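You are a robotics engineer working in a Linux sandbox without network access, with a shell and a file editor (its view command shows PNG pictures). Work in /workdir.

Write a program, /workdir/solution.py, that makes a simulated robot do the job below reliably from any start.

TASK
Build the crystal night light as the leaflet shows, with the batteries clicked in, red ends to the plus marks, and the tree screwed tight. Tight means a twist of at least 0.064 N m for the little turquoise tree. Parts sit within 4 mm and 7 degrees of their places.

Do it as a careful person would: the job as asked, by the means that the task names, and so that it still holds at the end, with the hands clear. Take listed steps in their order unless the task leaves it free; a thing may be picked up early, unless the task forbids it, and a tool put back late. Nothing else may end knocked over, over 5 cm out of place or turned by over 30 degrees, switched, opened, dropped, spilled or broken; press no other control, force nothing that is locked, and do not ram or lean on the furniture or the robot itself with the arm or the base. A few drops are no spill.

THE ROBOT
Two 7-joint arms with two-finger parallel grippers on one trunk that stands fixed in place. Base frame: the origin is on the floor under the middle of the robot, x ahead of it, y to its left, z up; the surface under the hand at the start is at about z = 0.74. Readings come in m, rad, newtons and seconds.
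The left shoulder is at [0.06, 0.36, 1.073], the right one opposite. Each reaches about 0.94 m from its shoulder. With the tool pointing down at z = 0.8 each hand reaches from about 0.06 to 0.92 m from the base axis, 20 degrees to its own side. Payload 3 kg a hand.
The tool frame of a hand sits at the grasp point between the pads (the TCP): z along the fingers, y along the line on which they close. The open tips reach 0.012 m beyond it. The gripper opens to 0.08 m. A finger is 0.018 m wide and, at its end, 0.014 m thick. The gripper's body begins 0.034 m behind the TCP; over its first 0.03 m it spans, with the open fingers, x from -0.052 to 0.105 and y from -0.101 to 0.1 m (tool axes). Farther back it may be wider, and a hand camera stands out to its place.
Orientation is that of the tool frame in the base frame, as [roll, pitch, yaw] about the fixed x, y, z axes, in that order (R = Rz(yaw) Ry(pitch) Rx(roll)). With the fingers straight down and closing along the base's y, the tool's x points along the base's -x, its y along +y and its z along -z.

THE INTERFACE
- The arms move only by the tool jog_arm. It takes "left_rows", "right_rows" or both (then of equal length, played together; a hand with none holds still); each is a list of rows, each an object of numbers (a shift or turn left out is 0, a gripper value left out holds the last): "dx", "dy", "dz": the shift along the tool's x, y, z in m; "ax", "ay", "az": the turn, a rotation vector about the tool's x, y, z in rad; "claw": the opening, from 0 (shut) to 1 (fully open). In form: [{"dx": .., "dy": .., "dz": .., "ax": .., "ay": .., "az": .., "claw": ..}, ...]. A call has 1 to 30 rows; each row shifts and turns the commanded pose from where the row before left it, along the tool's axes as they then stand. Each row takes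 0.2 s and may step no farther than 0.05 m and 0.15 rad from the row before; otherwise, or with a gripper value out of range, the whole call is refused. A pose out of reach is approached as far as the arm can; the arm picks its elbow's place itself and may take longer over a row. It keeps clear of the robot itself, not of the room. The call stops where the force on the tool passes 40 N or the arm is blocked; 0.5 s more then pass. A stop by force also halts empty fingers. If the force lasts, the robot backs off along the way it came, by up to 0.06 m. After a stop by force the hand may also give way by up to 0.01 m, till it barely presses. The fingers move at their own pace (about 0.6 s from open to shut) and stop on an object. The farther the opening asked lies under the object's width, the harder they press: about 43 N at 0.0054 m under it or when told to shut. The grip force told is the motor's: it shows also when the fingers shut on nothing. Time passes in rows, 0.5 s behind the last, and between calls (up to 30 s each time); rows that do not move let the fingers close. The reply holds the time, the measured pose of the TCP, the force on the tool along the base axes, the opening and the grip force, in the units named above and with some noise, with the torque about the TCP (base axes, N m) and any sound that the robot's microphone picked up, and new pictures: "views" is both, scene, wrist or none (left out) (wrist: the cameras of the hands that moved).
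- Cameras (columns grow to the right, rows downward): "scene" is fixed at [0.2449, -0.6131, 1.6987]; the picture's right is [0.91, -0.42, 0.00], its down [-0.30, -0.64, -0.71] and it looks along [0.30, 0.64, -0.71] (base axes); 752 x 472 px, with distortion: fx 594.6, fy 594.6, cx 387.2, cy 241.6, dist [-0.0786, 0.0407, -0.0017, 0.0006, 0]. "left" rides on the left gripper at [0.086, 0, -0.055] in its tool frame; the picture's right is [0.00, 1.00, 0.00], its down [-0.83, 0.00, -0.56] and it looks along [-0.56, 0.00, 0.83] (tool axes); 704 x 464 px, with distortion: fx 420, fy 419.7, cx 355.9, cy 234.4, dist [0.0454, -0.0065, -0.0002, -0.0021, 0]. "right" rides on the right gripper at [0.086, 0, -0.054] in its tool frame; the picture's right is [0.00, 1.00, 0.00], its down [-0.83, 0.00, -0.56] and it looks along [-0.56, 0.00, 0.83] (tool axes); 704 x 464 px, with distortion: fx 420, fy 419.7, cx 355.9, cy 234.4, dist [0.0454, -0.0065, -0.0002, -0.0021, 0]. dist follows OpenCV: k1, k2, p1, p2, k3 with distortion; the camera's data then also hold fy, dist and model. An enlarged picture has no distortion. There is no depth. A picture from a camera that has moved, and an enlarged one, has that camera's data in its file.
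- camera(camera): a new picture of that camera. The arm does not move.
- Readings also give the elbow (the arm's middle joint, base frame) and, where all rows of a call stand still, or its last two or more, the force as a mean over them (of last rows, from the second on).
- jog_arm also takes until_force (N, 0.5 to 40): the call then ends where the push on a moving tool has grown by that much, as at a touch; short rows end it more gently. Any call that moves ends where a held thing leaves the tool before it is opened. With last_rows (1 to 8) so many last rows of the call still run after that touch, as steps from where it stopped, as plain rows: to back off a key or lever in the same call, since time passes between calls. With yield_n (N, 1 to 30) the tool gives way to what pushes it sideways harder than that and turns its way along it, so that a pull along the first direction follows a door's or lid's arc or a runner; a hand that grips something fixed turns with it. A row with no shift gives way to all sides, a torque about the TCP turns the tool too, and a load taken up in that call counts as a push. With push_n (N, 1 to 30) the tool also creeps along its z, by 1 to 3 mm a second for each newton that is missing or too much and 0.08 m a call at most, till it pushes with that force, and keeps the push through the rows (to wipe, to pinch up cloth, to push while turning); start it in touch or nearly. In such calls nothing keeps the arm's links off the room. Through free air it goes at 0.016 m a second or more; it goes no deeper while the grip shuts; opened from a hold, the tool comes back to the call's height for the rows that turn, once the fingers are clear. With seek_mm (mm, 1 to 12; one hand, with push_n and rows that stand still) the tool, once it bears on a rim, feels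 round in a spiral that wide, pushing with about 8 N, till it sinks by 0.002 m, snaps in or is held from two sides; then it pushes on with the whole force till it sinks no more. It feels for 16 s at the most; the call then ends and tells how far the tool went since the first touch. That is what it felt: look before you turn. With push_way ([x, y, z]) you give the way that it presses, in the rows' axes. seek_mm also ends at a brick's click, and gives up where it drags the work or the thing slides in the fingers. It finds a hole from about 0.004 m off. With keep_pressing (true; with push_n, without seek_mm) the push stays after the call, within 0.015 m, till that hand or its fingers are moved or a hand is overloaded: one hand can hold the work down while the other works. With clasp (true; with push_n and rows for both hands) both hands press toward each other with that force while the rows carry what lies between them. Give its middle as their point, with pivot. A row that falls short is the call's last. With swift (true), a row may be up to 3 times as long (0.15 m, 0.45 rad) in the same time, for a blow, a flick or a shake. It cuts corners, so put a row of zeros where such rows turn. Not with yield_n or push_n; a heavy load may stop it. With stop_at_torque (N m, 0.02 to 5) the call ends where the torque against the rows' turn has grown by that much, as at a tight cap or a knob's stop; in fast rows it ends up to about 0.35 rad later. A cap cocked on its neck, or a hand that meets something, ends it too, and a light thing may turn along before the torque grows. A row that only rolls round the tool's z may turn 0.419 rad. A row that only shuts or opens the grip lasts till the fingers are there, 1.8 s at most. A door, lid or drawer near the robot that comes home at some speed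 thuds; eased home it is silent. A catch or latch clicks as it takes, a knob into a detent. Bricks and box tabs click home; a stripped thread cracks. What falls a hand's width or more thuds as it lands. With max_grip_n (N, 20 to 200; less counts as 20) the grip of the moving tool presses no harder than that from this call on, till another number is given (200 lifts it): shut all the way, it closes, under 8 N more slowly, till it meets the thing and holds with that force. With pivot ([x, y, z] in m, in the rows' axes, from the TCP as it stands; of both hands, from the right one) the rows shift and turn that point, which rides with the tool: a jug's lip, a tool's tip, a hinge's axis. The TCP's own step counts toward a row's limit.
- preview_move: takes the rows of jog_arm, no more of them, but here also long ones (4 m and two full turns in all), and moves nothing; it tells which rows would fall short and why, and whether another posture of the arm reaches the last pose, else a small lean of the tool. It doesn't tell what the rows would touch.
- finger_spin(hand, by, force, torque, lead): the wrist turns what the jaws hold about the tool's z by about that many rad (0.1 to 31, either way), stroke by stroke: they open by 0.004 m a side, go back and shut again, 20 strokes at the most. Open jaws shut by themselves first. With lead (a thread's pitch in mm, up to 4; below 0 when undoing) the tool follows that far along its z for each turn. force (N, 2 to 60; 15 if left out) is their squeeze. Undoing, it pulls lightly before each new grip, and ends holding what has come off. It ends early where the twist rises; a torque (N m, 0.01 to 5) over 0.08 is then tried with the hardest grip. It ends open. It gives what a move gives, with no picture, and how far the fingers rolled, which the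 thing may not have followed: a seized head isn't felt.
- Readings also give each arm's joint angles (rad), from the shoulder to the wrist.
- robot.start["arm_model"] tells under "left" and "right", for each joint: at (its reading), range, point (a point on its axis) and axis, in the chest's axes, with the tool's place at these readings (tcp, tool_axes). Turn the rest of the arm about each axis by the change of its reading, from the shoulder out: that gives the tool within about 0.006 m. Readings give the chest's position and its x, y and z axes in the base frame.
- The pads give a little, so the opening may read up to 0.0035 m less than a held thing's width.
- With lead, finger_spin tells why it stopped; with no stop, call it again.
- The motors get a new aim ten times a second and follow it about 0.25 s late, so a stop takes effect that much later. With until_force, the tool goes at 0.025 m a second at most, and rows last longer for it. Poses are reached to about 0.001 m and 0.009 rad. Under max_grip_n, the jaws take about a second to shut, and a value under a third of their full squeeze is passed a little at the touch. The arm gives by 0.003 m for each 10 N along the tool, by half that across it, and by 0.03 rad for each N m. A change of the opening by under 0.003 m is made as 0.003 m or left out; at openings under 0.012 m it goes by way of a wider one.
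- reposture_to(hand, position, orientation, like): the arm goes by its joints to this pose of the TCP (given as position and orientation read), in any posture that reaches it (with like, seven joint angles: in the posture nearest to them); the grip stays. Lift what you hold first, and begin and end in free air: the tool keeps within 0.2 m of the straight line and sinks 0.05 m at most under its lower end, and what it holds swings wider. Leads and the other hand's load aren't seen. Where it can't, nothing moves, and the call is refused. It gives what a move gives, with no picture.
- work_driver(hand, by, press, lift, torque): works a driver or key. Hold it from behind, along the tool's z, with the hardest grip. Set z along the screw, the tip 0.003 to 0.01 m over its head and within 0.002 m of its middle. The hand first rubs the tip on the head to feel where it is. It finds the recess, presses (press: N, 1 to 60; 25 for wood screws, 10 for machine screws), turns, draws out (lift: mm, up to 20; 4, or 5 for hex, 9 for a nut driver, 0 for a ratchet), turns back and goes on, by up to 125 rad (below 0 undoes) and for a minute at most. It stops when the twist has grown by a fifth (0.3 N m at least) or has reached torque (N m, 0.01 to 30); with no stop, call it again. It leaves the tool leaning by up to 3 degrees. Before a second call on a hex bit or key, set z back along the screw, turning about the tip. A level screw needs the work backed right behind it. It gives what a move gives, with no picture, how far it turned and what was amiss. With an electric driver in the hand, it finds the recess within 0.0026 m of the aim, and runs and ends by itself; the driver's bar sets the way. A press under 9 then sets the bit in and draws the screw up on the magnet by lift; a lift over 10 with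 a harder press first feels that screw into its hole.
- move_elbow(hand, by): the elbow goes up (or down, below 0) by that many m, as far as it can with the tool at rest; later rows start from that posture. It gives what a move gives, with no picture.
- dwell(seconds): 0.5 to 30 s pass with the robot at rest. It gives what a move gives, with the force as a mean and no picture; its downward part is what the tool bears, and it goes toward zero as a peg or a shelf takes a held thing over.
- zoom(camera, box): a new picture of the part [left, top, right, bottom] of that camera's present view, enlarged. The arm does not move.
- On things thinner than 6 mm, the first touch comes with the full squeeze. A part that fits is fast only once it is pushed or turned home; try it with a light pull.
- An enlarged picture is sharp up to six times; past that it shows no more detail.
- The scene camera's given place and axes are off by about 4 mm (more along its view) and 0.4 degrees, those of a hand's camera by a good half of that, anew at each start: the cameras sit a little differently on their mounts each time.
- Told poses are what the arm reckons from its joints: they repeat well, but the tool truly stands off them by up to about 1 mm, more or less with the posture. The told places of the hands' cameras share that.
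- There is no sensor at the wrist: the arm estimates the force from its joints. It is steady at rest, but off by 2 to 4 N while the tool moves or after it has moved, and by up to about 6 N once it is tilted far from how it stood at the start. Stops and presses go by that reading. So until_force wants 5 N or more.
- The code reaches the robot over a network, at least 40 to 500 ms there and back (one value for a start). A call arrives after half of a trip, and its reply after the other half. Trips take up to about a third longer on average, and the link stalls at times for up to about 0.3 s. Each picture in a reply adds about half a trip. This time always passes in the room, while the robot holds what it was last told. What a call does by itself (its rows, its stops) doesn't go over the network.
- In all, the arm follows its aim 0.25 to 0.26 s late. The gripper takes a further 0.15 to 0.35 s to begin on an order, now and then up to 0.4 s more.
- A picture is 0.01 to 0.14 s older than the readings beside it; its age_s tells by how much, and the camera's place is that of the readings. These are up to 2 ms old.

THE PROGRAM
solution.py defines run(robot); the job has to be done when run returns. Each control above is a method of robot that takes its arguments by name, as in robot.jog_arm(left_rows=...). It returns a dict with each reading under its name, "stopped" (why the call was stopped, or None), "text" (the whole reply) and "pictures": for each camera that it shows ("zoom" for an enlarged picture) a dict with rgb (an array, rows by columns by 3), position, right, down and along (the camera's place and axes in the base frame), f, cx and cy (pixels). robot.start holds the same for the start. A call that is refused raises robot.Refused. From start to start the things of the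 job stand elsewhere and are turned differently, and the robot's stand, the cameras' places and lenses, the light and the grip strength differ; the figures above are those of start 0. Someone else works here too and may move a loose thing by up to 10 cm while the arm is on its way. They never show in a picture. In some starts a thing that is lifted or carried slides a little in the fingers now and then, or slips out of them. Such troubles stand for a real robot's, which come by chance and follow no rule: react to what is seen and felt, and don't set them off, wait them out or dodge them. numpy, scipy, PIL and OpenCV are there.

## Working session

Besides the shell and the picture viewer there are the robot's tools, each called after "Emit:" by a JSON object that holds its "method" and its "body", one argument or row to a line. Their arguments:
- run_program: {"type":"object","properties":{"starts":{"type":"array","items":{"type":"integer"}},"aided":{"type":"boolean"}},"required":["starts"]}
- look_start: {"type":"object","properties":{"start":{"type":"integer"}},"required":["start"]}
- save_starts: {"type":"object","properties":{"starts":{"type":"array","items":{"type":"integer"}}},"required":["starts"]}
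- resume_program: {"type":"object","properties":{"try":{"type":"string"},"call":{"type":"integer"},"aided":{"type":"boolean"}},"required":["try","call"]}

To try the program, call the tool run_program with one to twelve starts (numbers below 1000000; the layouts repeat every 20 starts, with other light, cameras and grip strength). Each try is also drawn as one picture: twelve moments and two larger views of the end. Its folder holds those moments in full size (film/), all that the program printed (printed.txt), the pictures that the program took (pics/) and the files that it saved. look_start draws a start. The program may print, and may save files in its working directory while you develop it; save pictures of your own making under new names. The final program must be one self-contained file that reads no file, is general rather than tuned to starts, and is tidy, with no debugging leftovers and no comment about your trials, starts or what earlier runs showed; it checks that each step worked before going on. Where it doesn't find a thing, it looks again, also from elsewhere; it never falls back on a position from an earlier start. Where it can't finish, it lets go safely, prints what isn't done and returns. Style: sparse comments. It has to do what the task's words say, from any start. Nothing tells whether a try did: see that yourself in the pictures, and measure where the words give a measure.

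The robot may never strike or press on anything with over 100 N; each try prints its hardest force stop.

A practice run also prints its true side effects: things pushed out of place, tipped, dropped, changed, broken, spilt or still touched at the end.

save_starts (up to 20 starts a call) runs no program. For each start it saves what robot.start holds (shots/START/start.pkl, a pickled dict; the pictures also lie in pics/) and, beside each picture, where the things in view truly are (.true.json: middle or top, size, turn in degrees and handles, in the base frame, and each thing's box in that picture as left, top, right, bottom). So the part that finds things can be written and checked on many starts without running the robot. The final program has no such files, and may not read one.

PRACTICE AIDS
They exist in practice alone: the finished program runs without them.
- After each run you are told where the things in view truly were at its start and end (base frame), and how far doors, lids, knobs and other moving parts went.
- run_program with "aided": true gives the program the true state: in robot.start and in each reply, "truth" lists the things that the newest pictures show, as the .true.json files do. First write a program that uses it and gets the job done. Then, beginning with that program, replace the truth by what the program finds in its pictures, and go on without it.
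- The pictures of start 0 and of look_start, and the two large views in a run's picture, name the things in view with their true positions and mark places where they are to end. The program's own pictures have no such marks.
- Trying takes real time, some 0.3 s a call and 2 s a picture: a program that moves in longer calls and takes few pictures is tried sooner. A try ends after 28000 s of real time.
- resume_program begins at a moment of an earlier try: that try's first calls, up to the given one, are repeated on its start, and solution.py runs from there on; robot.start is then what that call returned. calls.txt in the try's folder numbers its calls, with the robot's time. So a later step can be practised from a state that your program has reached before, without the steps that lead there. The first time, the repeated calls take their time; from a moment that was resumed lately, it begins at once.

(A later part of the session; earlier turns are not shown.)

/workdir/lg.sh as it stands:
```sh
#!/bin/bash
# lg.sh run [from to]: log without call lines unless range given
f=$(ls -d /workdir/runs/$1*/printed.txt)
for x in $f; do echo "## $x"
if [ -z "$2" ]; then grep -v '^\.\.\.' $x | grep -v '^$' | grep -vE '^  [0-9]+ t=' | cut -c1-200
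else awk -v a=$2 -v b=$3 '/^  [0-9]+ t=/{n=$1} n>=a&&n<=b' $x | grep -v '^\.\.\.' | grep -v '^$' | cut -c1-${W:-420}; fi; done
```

```bash
cd /workdir && ls runs | tail -20; ls runs/012*/ | head -30; ./lg.sh 012 300 330
```

```text
006_start6
006_start7
006_start8
006_start9
007_start10
007_start11
007_start12
007_start13
007_start14
007_start15
007_start16
007_start17
007_start18
007_start19
008_start12
009_start12
010_start12
011_start12
012_start12
013_start12
calls.txt
ck.pkl
film
film.png
ov_301_0.jpg
ov_303_1.jpg
ov_312_2.jpg
ov_315_3.jpg
ov_317_4.jpg
ov_323_5.jpg
ov_326_6.jpg
ov_328_7.jpg
pics
printed.txt
solution.py
## /workdir/runs/012_start12/printed.txt
  300 t=528 jog 1  p=[505.5 211.5 923.1] F=[ 0.1 -0.6  0.7] w=50.0 g=24   
  301 t=529 jog 1 views=wrist p=[505.6 211.5 923.1] F=[ 0.  -0.5  0.8] w=50.0 g=24   
[301] load tree 0.78 [-0.33  0.05  0.43  0.13  0.05  0.18]
[301] carrier 0.97 [0.14 0.18 0.   0.   0.   0.05]
  302 t=531 jog 4  p=[505.  210.7 896.5] F=[ 0.5 -1.9  0.1] w=50.0 g=24   
  303 t=532 jog 1 views=wrist p=[505.1 210.7 896.6] F=[ 0.4 -1.8  0.1] w=50.0 g=24   
[303] load tree 0.67 [0.   0.16 0.03 0.12 0.2  0.06]
[303] carrier 0.97 [ 0.06  0.02  0.    0.    0.   -0.08]
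  304 t=533 jog 3 until=7 p=[505.1 210.7 893.9] F=[-0.3 -0.6  1.3] w=50.0 g=24   
[304] height [-0.35 -0.31 15.  ]
  305 t=534 jog 3 until=7 p=[505.6 211.  891.1] F=[ 0.  -0.4  1.6] w=50.0 g=24   
[305] height [ 0.15 -0.01 12.2 ]
  306 t=538 jog 11 until=7 p=[504.8 210.5 881.1] F=[-1.3 -1.3  2.1] w=49.8 g=24  row 11: touch 
[306] height [-0.65 -0.51  2.2 ]
  307 t=540 jog 12 push_=5 p=[504.8 210.8 881. ] F=[-2.  -1.8  4.6] w=49.8 g=24   
[307] height [-0.65 -0.21  2.1 ]
  308 t=608 fin 0 by=25.0 force=20.0 torqu=0.09 lead=1.0 p=[503.4 210.8 879.4] F=[ 0.5 -0.4  1.6] w=75.0 g=0   fingers rolled: 17.453 strokes: 7
time_s: 608.4
left_position: [0.5034, 0.2108, 0.8794]
left_orientation: [3.14, -0.007, -0.433]
left_ft_force: [0.5, -0.4, 1.6]
left_mean force: [0.57, -0.51, 1.57]
left_wrist_torque: [0.05, 0.15, -0.06]
left_width: 0.075
left_grip_force: 0.0
left_joint angles: [-0.003, 0.115, 0.318, 2.513, -0.068, 0.513, -3.203]
left_elbow: [0.1739, 0.3351, 1.378]
right_position: [0.3801, -0.4797, 1.1204]
right_orientation: [-3.14, 0.003, -3.138]
right_ft_force: [-0.1, -0.1, 0.1]
right_mean force: [-0.05, -0.06, 0.05]
right_wrist_torque: [-0.05, 0.03, -0.09]
right_width: 0.08
right_grip_force: 0.2
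right_joint angles: [-0.38, -0.689, 0.019, 2.58, 0.012, 1.248, -0.374]
right_elbow: [-0.0671, -0.307, 1.3689]
chest position: [-0.0, -0.0001, 1.0731]
chest axes: [[1.0, 0.0, 0.0], [0.0, 1.0, 0.0], [0.0, 0.0, 1.0]]
fingers rolled: 17.453
strokes: 7
  309 t=610 jog 2  p=[503.4 210.8 879.4] F=[ 0.5 -0.5  1.8] w=80.0 g=0   
  310 t=612 jog 5  p=[503.4 211.1 899.1] F=[-1.  -0.2 -0.3] w=80.0 g=0   
  311 t=613 jog 3  p=[502.6 211.1 939.3] F=[ 0.  -2.5  0.4] w=80.0 g=0   
  312 t=614 jog 1 views=wrist p=[502.5 210.9 939.1] F=[-0.1 -2.4  0.3] w=80.0 g=0   
[312] seated tree 0.67 [  1.73   0.63   2.69  -3.81  -0.43 130.93]
     base m=0.54 [504.8 209.1 764. ] yaw -14.1 lean 0.0 err [ 0.8 -0.9  0. ] yaw -14.0 tilt 0
     tree m=1.00 [504.8 209.1 852.5] yaw 30.9 lean 0.0 err [ 1.8 -1.9 -2.5] yaw 170.0 tilt 0
[312] == take case 1.2 [768.08 422.3  822.  ] lean 0 0.0232 0.0392
  313 t=618 rep 0  p=[768.2 422.4 959.1] F=[ 0.5 -1.9  1.3] w=80.0 g=0   
  314 t=620 jog 2  p=[768.2 422.3 959.2] F=[ 0.9 -0.7  1.8] w=38.8 g=0   
  315 t=621 jog 1 views=wrist p=[768.2 422.3 959.2] F=[ 0.9 -0.7  1.9] w=38.8 g=0   
[315] inspect case False [0.8] [-0.13  0.17  0.    0.    0.    0.07]
  316 t=623 jog 6  p=[767.6 423.1 926.5] F=[ 0.7 -0.9  2.3] w=38.8 g=0   
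  317 t=624 jog 1 views=wrist p=[767.7 423.2 926.5] F=[ 0.9 -1.   2.3] w=38.8 g=0   
[317] inspect case False [0.84] [ 0.22 -0.27  0.    0.    0.    0.01]
  318 t=625 jog 4 until=9 p=[767.9 421.4 914.8] F=[ 1.2 -1.1  1.9] w=38.8 g=0   
  319 t=627 jog 7 until=9 p=[767.9 422.5 900.1] F=[ 0.9 -1.9  1.9] w=38.8 g=0   
  320 t=629 jog 3 max_g=70 p=[767.7 422.5 900.1] F=[ 0.1 -2.3  1.8] w=23.8 g=24   
  321 t=631 jog 4  p=[768.2 423.  913.8] F=[ 1.6 -0.2 -2.6] w=23.8 g=24   
  322 t=632 jog 2  p=[768.  422.9 939.4] F=[ 0.1 -1.2 -3.9] w=23.8 g=24   
  323 t=632 jog 1 views=wrist p=[768.1 422.9 939.2] F=[-0.2 -1.  -3.8] w=23.8 g=24   
[323] load case 0.95 [ 0.21 -0.02 -0.15  0.05 -0.1   0.08]
  324 t=634 rep 0  p=[ 659.4  288.9 1081.9] F=[-1.  -2.  -0.1] w=23.8 g=24   
  325 t=636 rep 0  p=[ 504.7  209.3 1066.9] F=[ 0.5 -1.5 -2.4] w=23.8 g=24   
  326 t=637 jog 1 views=wrist p=[ 505.1  209.7 1066.9] F=[ 0.5 -1.4 -2.3] w=23.8 g=24   
[326] load case 0.9 [0.02 0.02 0.   0.03 0.03 0.03]
[326] carrier 0.67 [-1.33 -0.33  0.    0.    0.    0.01]
  327 t=640 jog 12  p=[503.3 208.5 973.8] F=[ 0.9  0.  -2. ] w=23.8 g=24   
  328 t=641 jog 1 views=wrist p=[503.3 208.5 974.1] F=[ 1.1  0.  -2. ] w=23.8 g=24   
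[328] load case 0.9 [-0.02  0.01  0.   -0.01 -0.07 -0.01]
[328] carrier 0.38 [-0.14 -0.2   0.    0.    0.   -0.05]
Traceback (most recent call last):
  File "solution.py", line 1499, in run
    b.advance()
    ~~~~~~~~~^^
  File "solution.py", line 1411, in advance
    self.deliver()
    ~~~~~~~~~~~~^^
  File "solution.py", line 1401, in deliver
    return self.install(way[0])
           ~~~~~~~~~~~~^^^^^^^^
  File "solution.py", line 1380, in install
    self.line_up(place)
    ~~~~~~~~~~~~^^^^^^^
  File "solution.py", line 1343, in line_up
    self.check_carrier(view, slack)
    ~~~~~~~~~~~~~~~~~~^^^^^^^^^^^^^
  File "solution.py", line 1196, in check_carrier
    raise Trouble(f'the {carrier.kind.name} is not where it was')
<run_path>.Trouble: the cover is not where it was
```

View /workdir/start0/pics/000_scene.png

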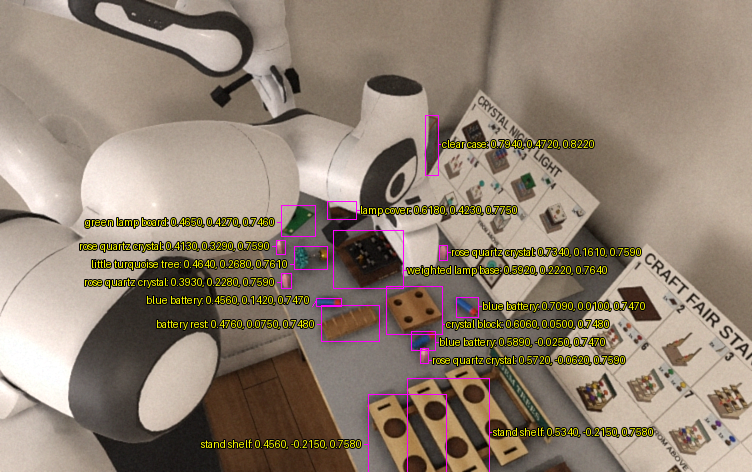

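```bash
cd /workdir && ./lg.sh 011 | cut -c1-170 | head -150; grep -n -m3 -i "heard" runs/011*/printed.txt | cut -c1-250
```

```text
## /workdir/runs/011_start12/printed.txt
   cam [ 0.8  1.   1.1  0.6  0.7 -1.2] world [ 1.   0.8 -1.1] [0.7 0.6 1.2]
   cam [ 0.8  0.5  1.4 -0.1 -0.3 -1.8] world [ 0.9  0.8 -1.2] [-0.8 -0.1  1.6]
   cam [ 0.6  0.9  1.5 -1.1  1.7  0. ] world [ 1.1  0.6 -1.3] [ 1.7 -1.1  0.3]
   cam [ 0.8  0.4  1.3 -0.3  1.1  0.3] world [ 0.8  0.8 -1.1] [ 1.1 -0.3  0.1]
   cam [ 0.6  0.5  1.5 -1.1  1.4 -1.8] world [ 1.1  0.6 -1.2] [ 0.5 -1.1  2.2]
   cam [ 0.6  0.6  1.5  0.1  0.6 -0.1] world [ 0.9  0.6 -1.3] [0.6 0.1 0.2]
   cam [ 0.8 -0.1  1.7 -1.5  0.8  0.3] world [ 1.4  0.8 -1.1] [ 0.6 -1.5  0.5]
   cam [-0.6  0.3  1.6 -1.  -0.2 -1.6] world [ 0.9  0.9 -1.1] [ 0.5 -1.3  1.2]
   cam [ 1.2 -0.5  0.9 -0.5  1.4 -0. ] world [ 1.2  0.3 -1.1] [-0.1 -1.3  0.8]
   cam [ 0.7  0.6  1.3 -1.1  0.9 -0.8] world [ 0.9  0.7 -1.1] [ 0.6 -1.1  1. ]
[22] calibration [ 0.79 -0.23  4.11 -0.39 -0.37 -2.2   1.29 -1.59  0.    0.    0.    0.44] [0.78 0.94 0.88 0.92]
     leaflet m=0.67 [868.9 104.6 854. ] yaw -4.0 lean 20.0 
     stand m=0.74 [ 557.5 -265.9  772. ] yaw 0.1 lean 0.0 
     block m=0.90 [605.9   0.3 748.5] yaw -0.0 lean 0.0 err [-0.1  0.3  0.5] yaw -90.0 tilt 0
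     rest m=0.54 [475.8  24.6 748. ] yaw 179.8 lean 0.0 err [-0.2 -0.4  0. ] yaw -90.0 tilt 0
     cover m=0.87 [564.6 372.4 775.5] yaw 83.5 lean 0.0 err [-0.4 -0.6  0.5] yaw -97.0 tilt 0
     case m=0.76 [768.1 422.3 822. ] yaw 44.3 lean 0.0 err [0.1 0.3 0. ] yaw 44.0 tilt 0
     board m=0.76 [433.6 374.8 745.9] yaw 174.2 lean 0.0 err [-0.4 -0.2 -0.1] yaw 174.0 tilt 0
     tree m=0.66 [669.3  87.7 760.9] yaw 120.9 lean 75.3 err [ 0.3 -0.3 -0.1] yaw -125.0 tilt 76
     battery m=0.90 [649.8 257.9 747.2] yaw 142.5 lean 90.0 err [-0.2 -0.1  0.2] yaw 143.0 tilt 0
     battery m=0.88 [684.1 -90.7 747.2] yaw 7.0 lean 90.0 err [0.1 0.3 0.2] yaw 7.0 tilt 0
     battery m=0.84 [612.3 -90.2 747.2] yaw -152.6 lean 90.0 err [-0.7 -0.2  0.2] yaw -153.0 tilt 97
     crystal m=0.85 [704.2 175.3 758.8] yaw -9.7 lean 0.0 err [ 0.2  0.3 -0.2] yaw 77.0 tilt 0
     crystal m=0.78 [499.2  81.5 758.8] yaw 12.8 lean 0.0 err [ 0.2 -0.5 -0.2] yaw -88.0 tilt 0
     crystal m=0.75 [486.8 -75.7 758.8] yaw 33.8 lean 0.0 err [ 0.8 -0.7 -0.2] yaw -115.0 tilt 0
     crystal m=0.58 [ 481.6 -132.4  758.8] yaw 38.8 lean 0.0 err [ 0.6 -0.4 -0.2] yaw 62.0 tilt 0
     base m=0.54 [503.  209.4 764. ] yaw -13.9 lean 0.0 err [-0.   0.4  0. ] yaw -14.0 tilt 0
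[22] == take battery 2.0 [649.8  257.93 747.16] lean 0 0.0143 0.0303
   cam [ 1.  -0.1  1.1 -0.1  0.9 -0.1] world [ 1.1  0.5 -1. ] [ 0.5 -0.5  0.6]
[25] inspect battery False [0.94] [-0.34  0.82  0.    0.    0.    0.09]
   cam [ 0.6 -0.1  1.3  0.1  1.5 -0.8] world [ 0.9  0.1 -1.1] [ 0.7 -0.4  1.5]
[28] inspect battery False [0.96] [-0.02  0.12  0.    0.    0.    0.01]
   cam [ 0.8 -0.1  1.4  0.2  1.3  0.6] world [ 1.   0.2 -1.2] [ 1.2 -0.7  0.2]
[34] load battery 0.93 [-1.23  0.06  0.68 -0.03 -1.11 -0.52]
   cam [-0.9 -0.9  0.7  0.1  0.3 -2.1] world [ 0.6  0.8 -1.1] [ 0.8 -0.4  1.9]
[37] load battery 0.93 [ 0.13 -0.03 -0.11 -0.02 -0.14  0.34]
[37] carrier 0.8 [-0.11 -0.16  0.    0.    0.   -0.13]
   cam [-1.  -0.8  1.  -0.7 -0.5 -1.4] world [ 0.4  1.  -1.3] [1.3 0.4 0.9]
[39] load battery 0.93 [-0.11 -0.09  0.1   0.02  0.12  0.25]
[39] carrier 0.83 [ 0.16 -0.2  -0.    0.    0.    0.07]
[40] height [-0.28  0.33 16.87]
[41] height [ 0.42 -0.27 14.17]
[42] height [-0.08  0.33  0.07]
[43] height [ 0.12  0.03 -0.93]
[49] top [ 0.15 -0.15  0.74]
[50] top [ 0.45 -0.25  0.04]
   cam [-1.2 -0.8  0.8 -0.   1.2 -1. ] world [ 0.5  1.1 -1.1] [-0.4  0.1  1.5]
[54] seated battery 0.91 [ 2.14 -0.45  1.54 -0.38 -1.53  0.49]
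     battery m=0.88 [684.1 -90.7 747.2] yaw 7.0 lean 90.0 err [0.1 0.3 0.2] yaw 7.0 tilt 0
     battery m=0.84 [612.3 -90.2 747.2] yaw -152.6 lean 90.0 err [-0.7 -0.2  0.2] yaw -153.0 tilt 97
     base m=0.54 [503.1 209.  764. ] yaw -14.0 lean 0.0 err [ 0.1  0.  -0. ] yaw -14.0 tilt 0
     battery m=1.00 [503.1 209.  770.8] yaw -14.0 lean 90.0 err [ 0.1  0.  -0.2] yaw -13.0 tilt 0
[54] == take battery 4.2 [612.26 -90.15 747.16] lean 10 0.0143 0.0303
   cam [-0.5 -1.2  0.8  0.1  0.2 -1. ] world [ 0.5  0.8 -1.2] [0.2 0.  0.9]
[57] inspect battery False [0.94] [ 0.57 -0.07  0.    0.    0.   -0.23]
   cam [-0.2 -1.3  1.   0.4  0.3 -0.7] world [ 0.6  0.5 -1.4] [ 0.2 -0.4  0.8]
[59] inspect battery False [0.98] [-0.04  0.01  0.    0.    0.   -0.06]
   cam [-0.2 -1.4  0.5 -1.3  0.1 -0.4] world [ 0.9  0.6 -1. ] [-0.5  1.2  0.4]
[65] load battery 0.92 [-0.42  0.06  0.86  0.   -0.    0.16]
   cam [ 0.5  0.5  1.5 -0.2  0.3 -0.1] world [ 1.2  0.4 -1.1] [ 0.1 -0.3  0.1]
[67] load battery 0.92 [ 0.47  0.   -0.45 -0.    1.   -0.1 ]
[67] carrier 0.97 [ 0.3   0.24 -0.    0.    0.   -0.07]
   cam [ 0.8  0.3  1.6  0.1  0.5 -0.6] world [ 1.2  0.7 -1.2] [ 0.2 -0.1  0.8]
[69] load battery 0.92 [ 0.2   0.02 -0.22 -0.01  0.59  0.02]
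[69] carrier 0.94 [ 0.04  0.07 -0.    0.    0.   -0.06]
[70] height [ 0.62 -0.73 17.14]
[71] height [-0.48  0.47 14.24]
[72] height [-0.58  0.07  5.54]
[73] height [-0.38 -0.03  0.34]
[79] top [0.94 0.42 2.06]
[80] top [ 0.74 -0.78  1.06]
   cam [ 0.9 -0.3  1.6 -1.2  0.3 -0.8] world [ 0.7  1.  -1.4] [-0.4 -1.2  0.6]
[84] seated battery 0.91 [-0.23  0.77  1.48 -9.23  4.32  0.32]
     battery m=0.88 [684.1 -90.7 747.2] yaw 7.0 lean 90.0 err [0.1 0.3 0.2] yaw 7.0 tilt 0
     base m=0.54 [503.4 209.3 764. ] yaw -14.1 lean 0.0 err [-0.6 -0.7 -0. ] yaw -14.0 tilt 0
     battery m=1.00 [503.4 209.3 770.8] yaw -14.1 lean 90.0 err [-0.6 -1.7 -0.2] yaw -14.0 tilt 3
     battery m=1.00 [496.1 180.2 770.8] yaw -4.1 lean 90.0 err [ 0.1 -0.8 -0.2] yaw -14.0 tilt 114
[84] == take battery 6.4 [684.08 -90.69 747.16] lean 10 0.0143 0.0303
   cam [ 0.5  0.3  1.4 -2.   1.9 -0.4] world [ 1.   0.4 -1.1] [ 1.6 -1.5  1.7]
[87] inspect battery False [0.92] [-0.47 -0.21  0.    0.    0.    0.43]
   cam [ 0.7  0.2  1.5 -0.8 -0.1 -1.1] world [ 1.   0.6 -1.2] [-0.6 -0.7  1. ]
[89] inspect battery False [0.95] [-0.03  0.01  0.    0.    0.   -0.08]
   cam [ 0.8  0.4  1.5 -0.4  0.8 -1.3] world [ 1.1  0.8 -1.2] [ 0.  -0.1  1.6]
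[95] load battery 0.92 [-0.99  0.05 -0.05 -0.02  0.95 -0.27]
   cam [ 1.   0.   1.3 -0.9  0.7 -0.5] world [ 1.   0.6 -1.2] [ 0.1 -0.8  0.9]
[98] load battery 0.92 [ 0.17  0.02 -0.12  0.    0.09 -0.16]
[98] carrier 0.92 [ 0.42  0.84 -0.    0.    0.    0.18]
   cam [ 1.   0.1  1.5 -0.6  0.9  0.6] world [ 1.2  0.6 -1.3] [ 0.9 -0.8  0.1]
[100] load battery 0.92 [ 0.    0.01 -0.01  0.    0.02 -0.05]
[100] carrier 0.91 [ 0.19 -0.   -0.    0.    0.   -0.01]
[101] height [ 0.15 -0.4  17.08]
[102] height [-0.65  0.2  12.98]
[103] height [-0.15 -0.3   3.98]
[104] height [ 0.05 -0.2  -0.22]
[110] top [ 1.07 -0.11  0.61]
[111] top [ 1.47  0.39 -0.19]
   cam [ 1.   0.4  1.3 -0.8  0.2  0.2] world [ 1.3  0.6 -0.9] [ 0.1 -0.9  0. ]
[115] seated battery 0.9 [-0.29 -0.1   0.15  0.19  0.75 -0.16]
     base m=0.54 [504.  210.2 764. ] yaw -13.9 lean 0.0 err [ 0.   0.2 -0. ] yaw -14.0 tilt 0
     battery m=1.00 [504.  210.2 770.8] yaw -13.9 lean 90.0 err [ 0.   0.2 -0.2] yaw -14.0 tilt 0
     battery m=1.00 [496.8 181.  770.8] yaw -3.9 lean 90.0 err [-0.2  0.  -0.2] yaw -14.0 tilt 113
     battery m=1.00 [511.2 239.3 770.8] yaw -13.9 lean 90.0 err [ 0.2  0.3 -0.2] yaw -14.0 tilt 1
[115] == take board 2.0 [433.63 374.78 745.9 ] lean 0 0.017 0.033
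   cam [-0.6 -0.8  0.9  0.4 -0.3 -1.2] world [ 0.2  0.5 -1.2] [ 0.9 -0.5  0.8]
[118] inspect board False [0.88 0.82] [ 0.2   0.55  0.    0.    0.   -0.17]
   cam [-0.8 -1.   1.  -0.7 -0.6 -0.1] world [ 0.4  0.7 -1.4] [ 0.6  0.6 -0.2]
[120] inspect board False [0.83 0.71] [-0.04  0.08  0.    0.    0.   -0.09]
   cam [-0.7 -0.6  0.9  0.8  0.7  0.4] world [ 0.1  0.7 -1.1] [-0.9 -0.7  0.1]
[126] load board 0.91 [-0.65 -0.32  0.76 -0.6   0.29  0.05]
   cam [ 1.   0.1  1.4 -1.4  1.9 -0.6] world [ 1.1  0.8 -1.1] [ 0.8 -1.6  1.6]
[129] load board 0.9 [ 0.62  0.19 -0.17  0.23 -0.46 -0.31]
[129] carrier 0.87 [-0.14 -0.25 -0.    0.    0.   -0.15]
   cam [ 0.8  0.4  1.5 -0.4  1.  -1. ] world [ 1.3  0.5 -1. ] [ 0.2 -0.5  1.4]
[131] load board 0.91 [0.02 0.06 0.   0.11 0.03 0.06]
[131] carrier 0.89 [ 0.1   0.09 -0.    0.    0.    0.  ]
[132] height [ 0.37 -0.23 11.82]
[133] height [-0.63  0.17  9.32]
[134] height [0.67 0.27 0.22]
[135] height [0.77 0.17 0.02]
   cam [ 1.1  0.1  1.3 -0.4  1.1  0.3] world [ 1.1  0.8 -1. ] [ 1.  -0.7  0.4]
[139] seated board 0.96 [ 0.34  0.6   0.37 -0.08  0.12  0.08]
     base m=0.54 [504. 210. 764.] yaw -14.1 lean 0.0 err [-0. -0. -0.] yaw -14.0 tilt 0
     board m=1.00 [504.  210.  787.3] yaw -14.1 lean 0.0 err [-0.  -1.  -0.7] yaw -14.0 tilt 0
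[139] == take cover 0.7 [564.64 372.41 775.5 ] lean 0 0.0238 0.0398
   cam [ 0.9  0.3  1.4  0.1 -0.3 -0. ] world [ 1.1  0.8 -1. ] [-0.3  0.1 -0.1]
[142] inspect cover False [0.97] [ 0.14  0.49  0.    0.    0.   -0.06]
   cam [ 0.6  0.   1.5 -0.1 -0.1 -0.1] world [ 0.9  0.5 -1.2] [-0.2 -0.1  0.1]
[144] inspect cover False [0.98] [0.09 0.12 0.   0.   0.   0.01]
   cam [ 1.1  0.1  1.5 -0.9  0.9  0.4] world [ 1.1  1.  -1.2] [ 0.8 -1.   0.2]
[150] load cover 0.96 [-0.09 -0.06  0.77  0.   -0.15 -0.02]
   cam [ 1.2  0.3  1.4 -0.   0.3  0.2] world [ 1.3  0.9 -1. ] [ 0.3 -0.1 -0. ]
[153] load cover 0.98 [-0.01 -0.01  0.01 -0.02  0.02 -0.01]
[153] carrier 0.87 [ 0.18 -0.16 -0.    0.    0.    0.11]
   cam [ 0.9  0.1  1.6 -0.1  0.7  0.3] world [ 1.2  0.7 -1.2] [ 0.7 -0.3  0.1]
[155] load cover 0.98 [-0.   -0.01  0.   -0.01  0.   -0.01]
[155] carrier 0.67 [-0.01  0.16 -0.    0.    0.    0.06]
[156] height [ 0.23  0.11 30.62]
[157] height [-0.17 -0.39 27.82]
[158] height [ 0.23 -0.49  0.72]
[159] height [ 0.33 -0.49  0.52]
   cam [ 0.5  0.2  1.5 -0.1  0.9 -0.8] world [ 1.1  0.3 -1.1] [ 0.3 -0.1  1.1]
[163] seated cover 0.99 [ 0.33 -0.1   0.71 -0.01 -0.12 -0.19]
     cover m=1.00 [504.1 210.  792.2] yaw 76.1 lean 0.0 err [ 0.1 -0.  -0.8] yaw -104.0 tilt 0
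     base m=0.54 [504.1 210.  764. ] yaw -13.9 lean 0.0 err [ 0.1 -0.  -0. ] yaw -14.0 tilt 0
[163] == take crystal 0.9 [499.22  81.5  758.75] lean 0 0.013900000000000001 0.029900000000000003
   cam [ 0.5 -1.1  0.4  0.   0.2 -0.7] world [ 0.7  0.5 -1. ] [0.1 0.2 0.7]
[166] inspect crystal False [0.9  0.69 0.91] [ 0.18 -0.15 -0.    0.    0.   47.95]
[166] == take crystal 1.0 [499.41  81.35 758.75] lean 0 0.013900000000000001 0.029900000000000003
   cam [ 0.3 -1.3  0.5  0.7  0.6  0.3] world [ 0.7  0.6 -1.1] [ 0.3 -1.   0.1]
84:  42 t=90 jog 13 until=7 p=[503.6 209.1 778.3] F=[-0.4  0.5  6. ] w=13.6 g=24   heard: snap
141:  73 t=148 jog 12 push_=15 p=[496.7 178.4 779.1] F=[-6.2  1.9 14.2] w=13.2 g=24   heard: snap
197:  104 t=200 jog 12 push_=15 p=[511.  240.9 780.7] F=[-3.6  1.1 14.5] w=13.2 g=24   heard: snap
```

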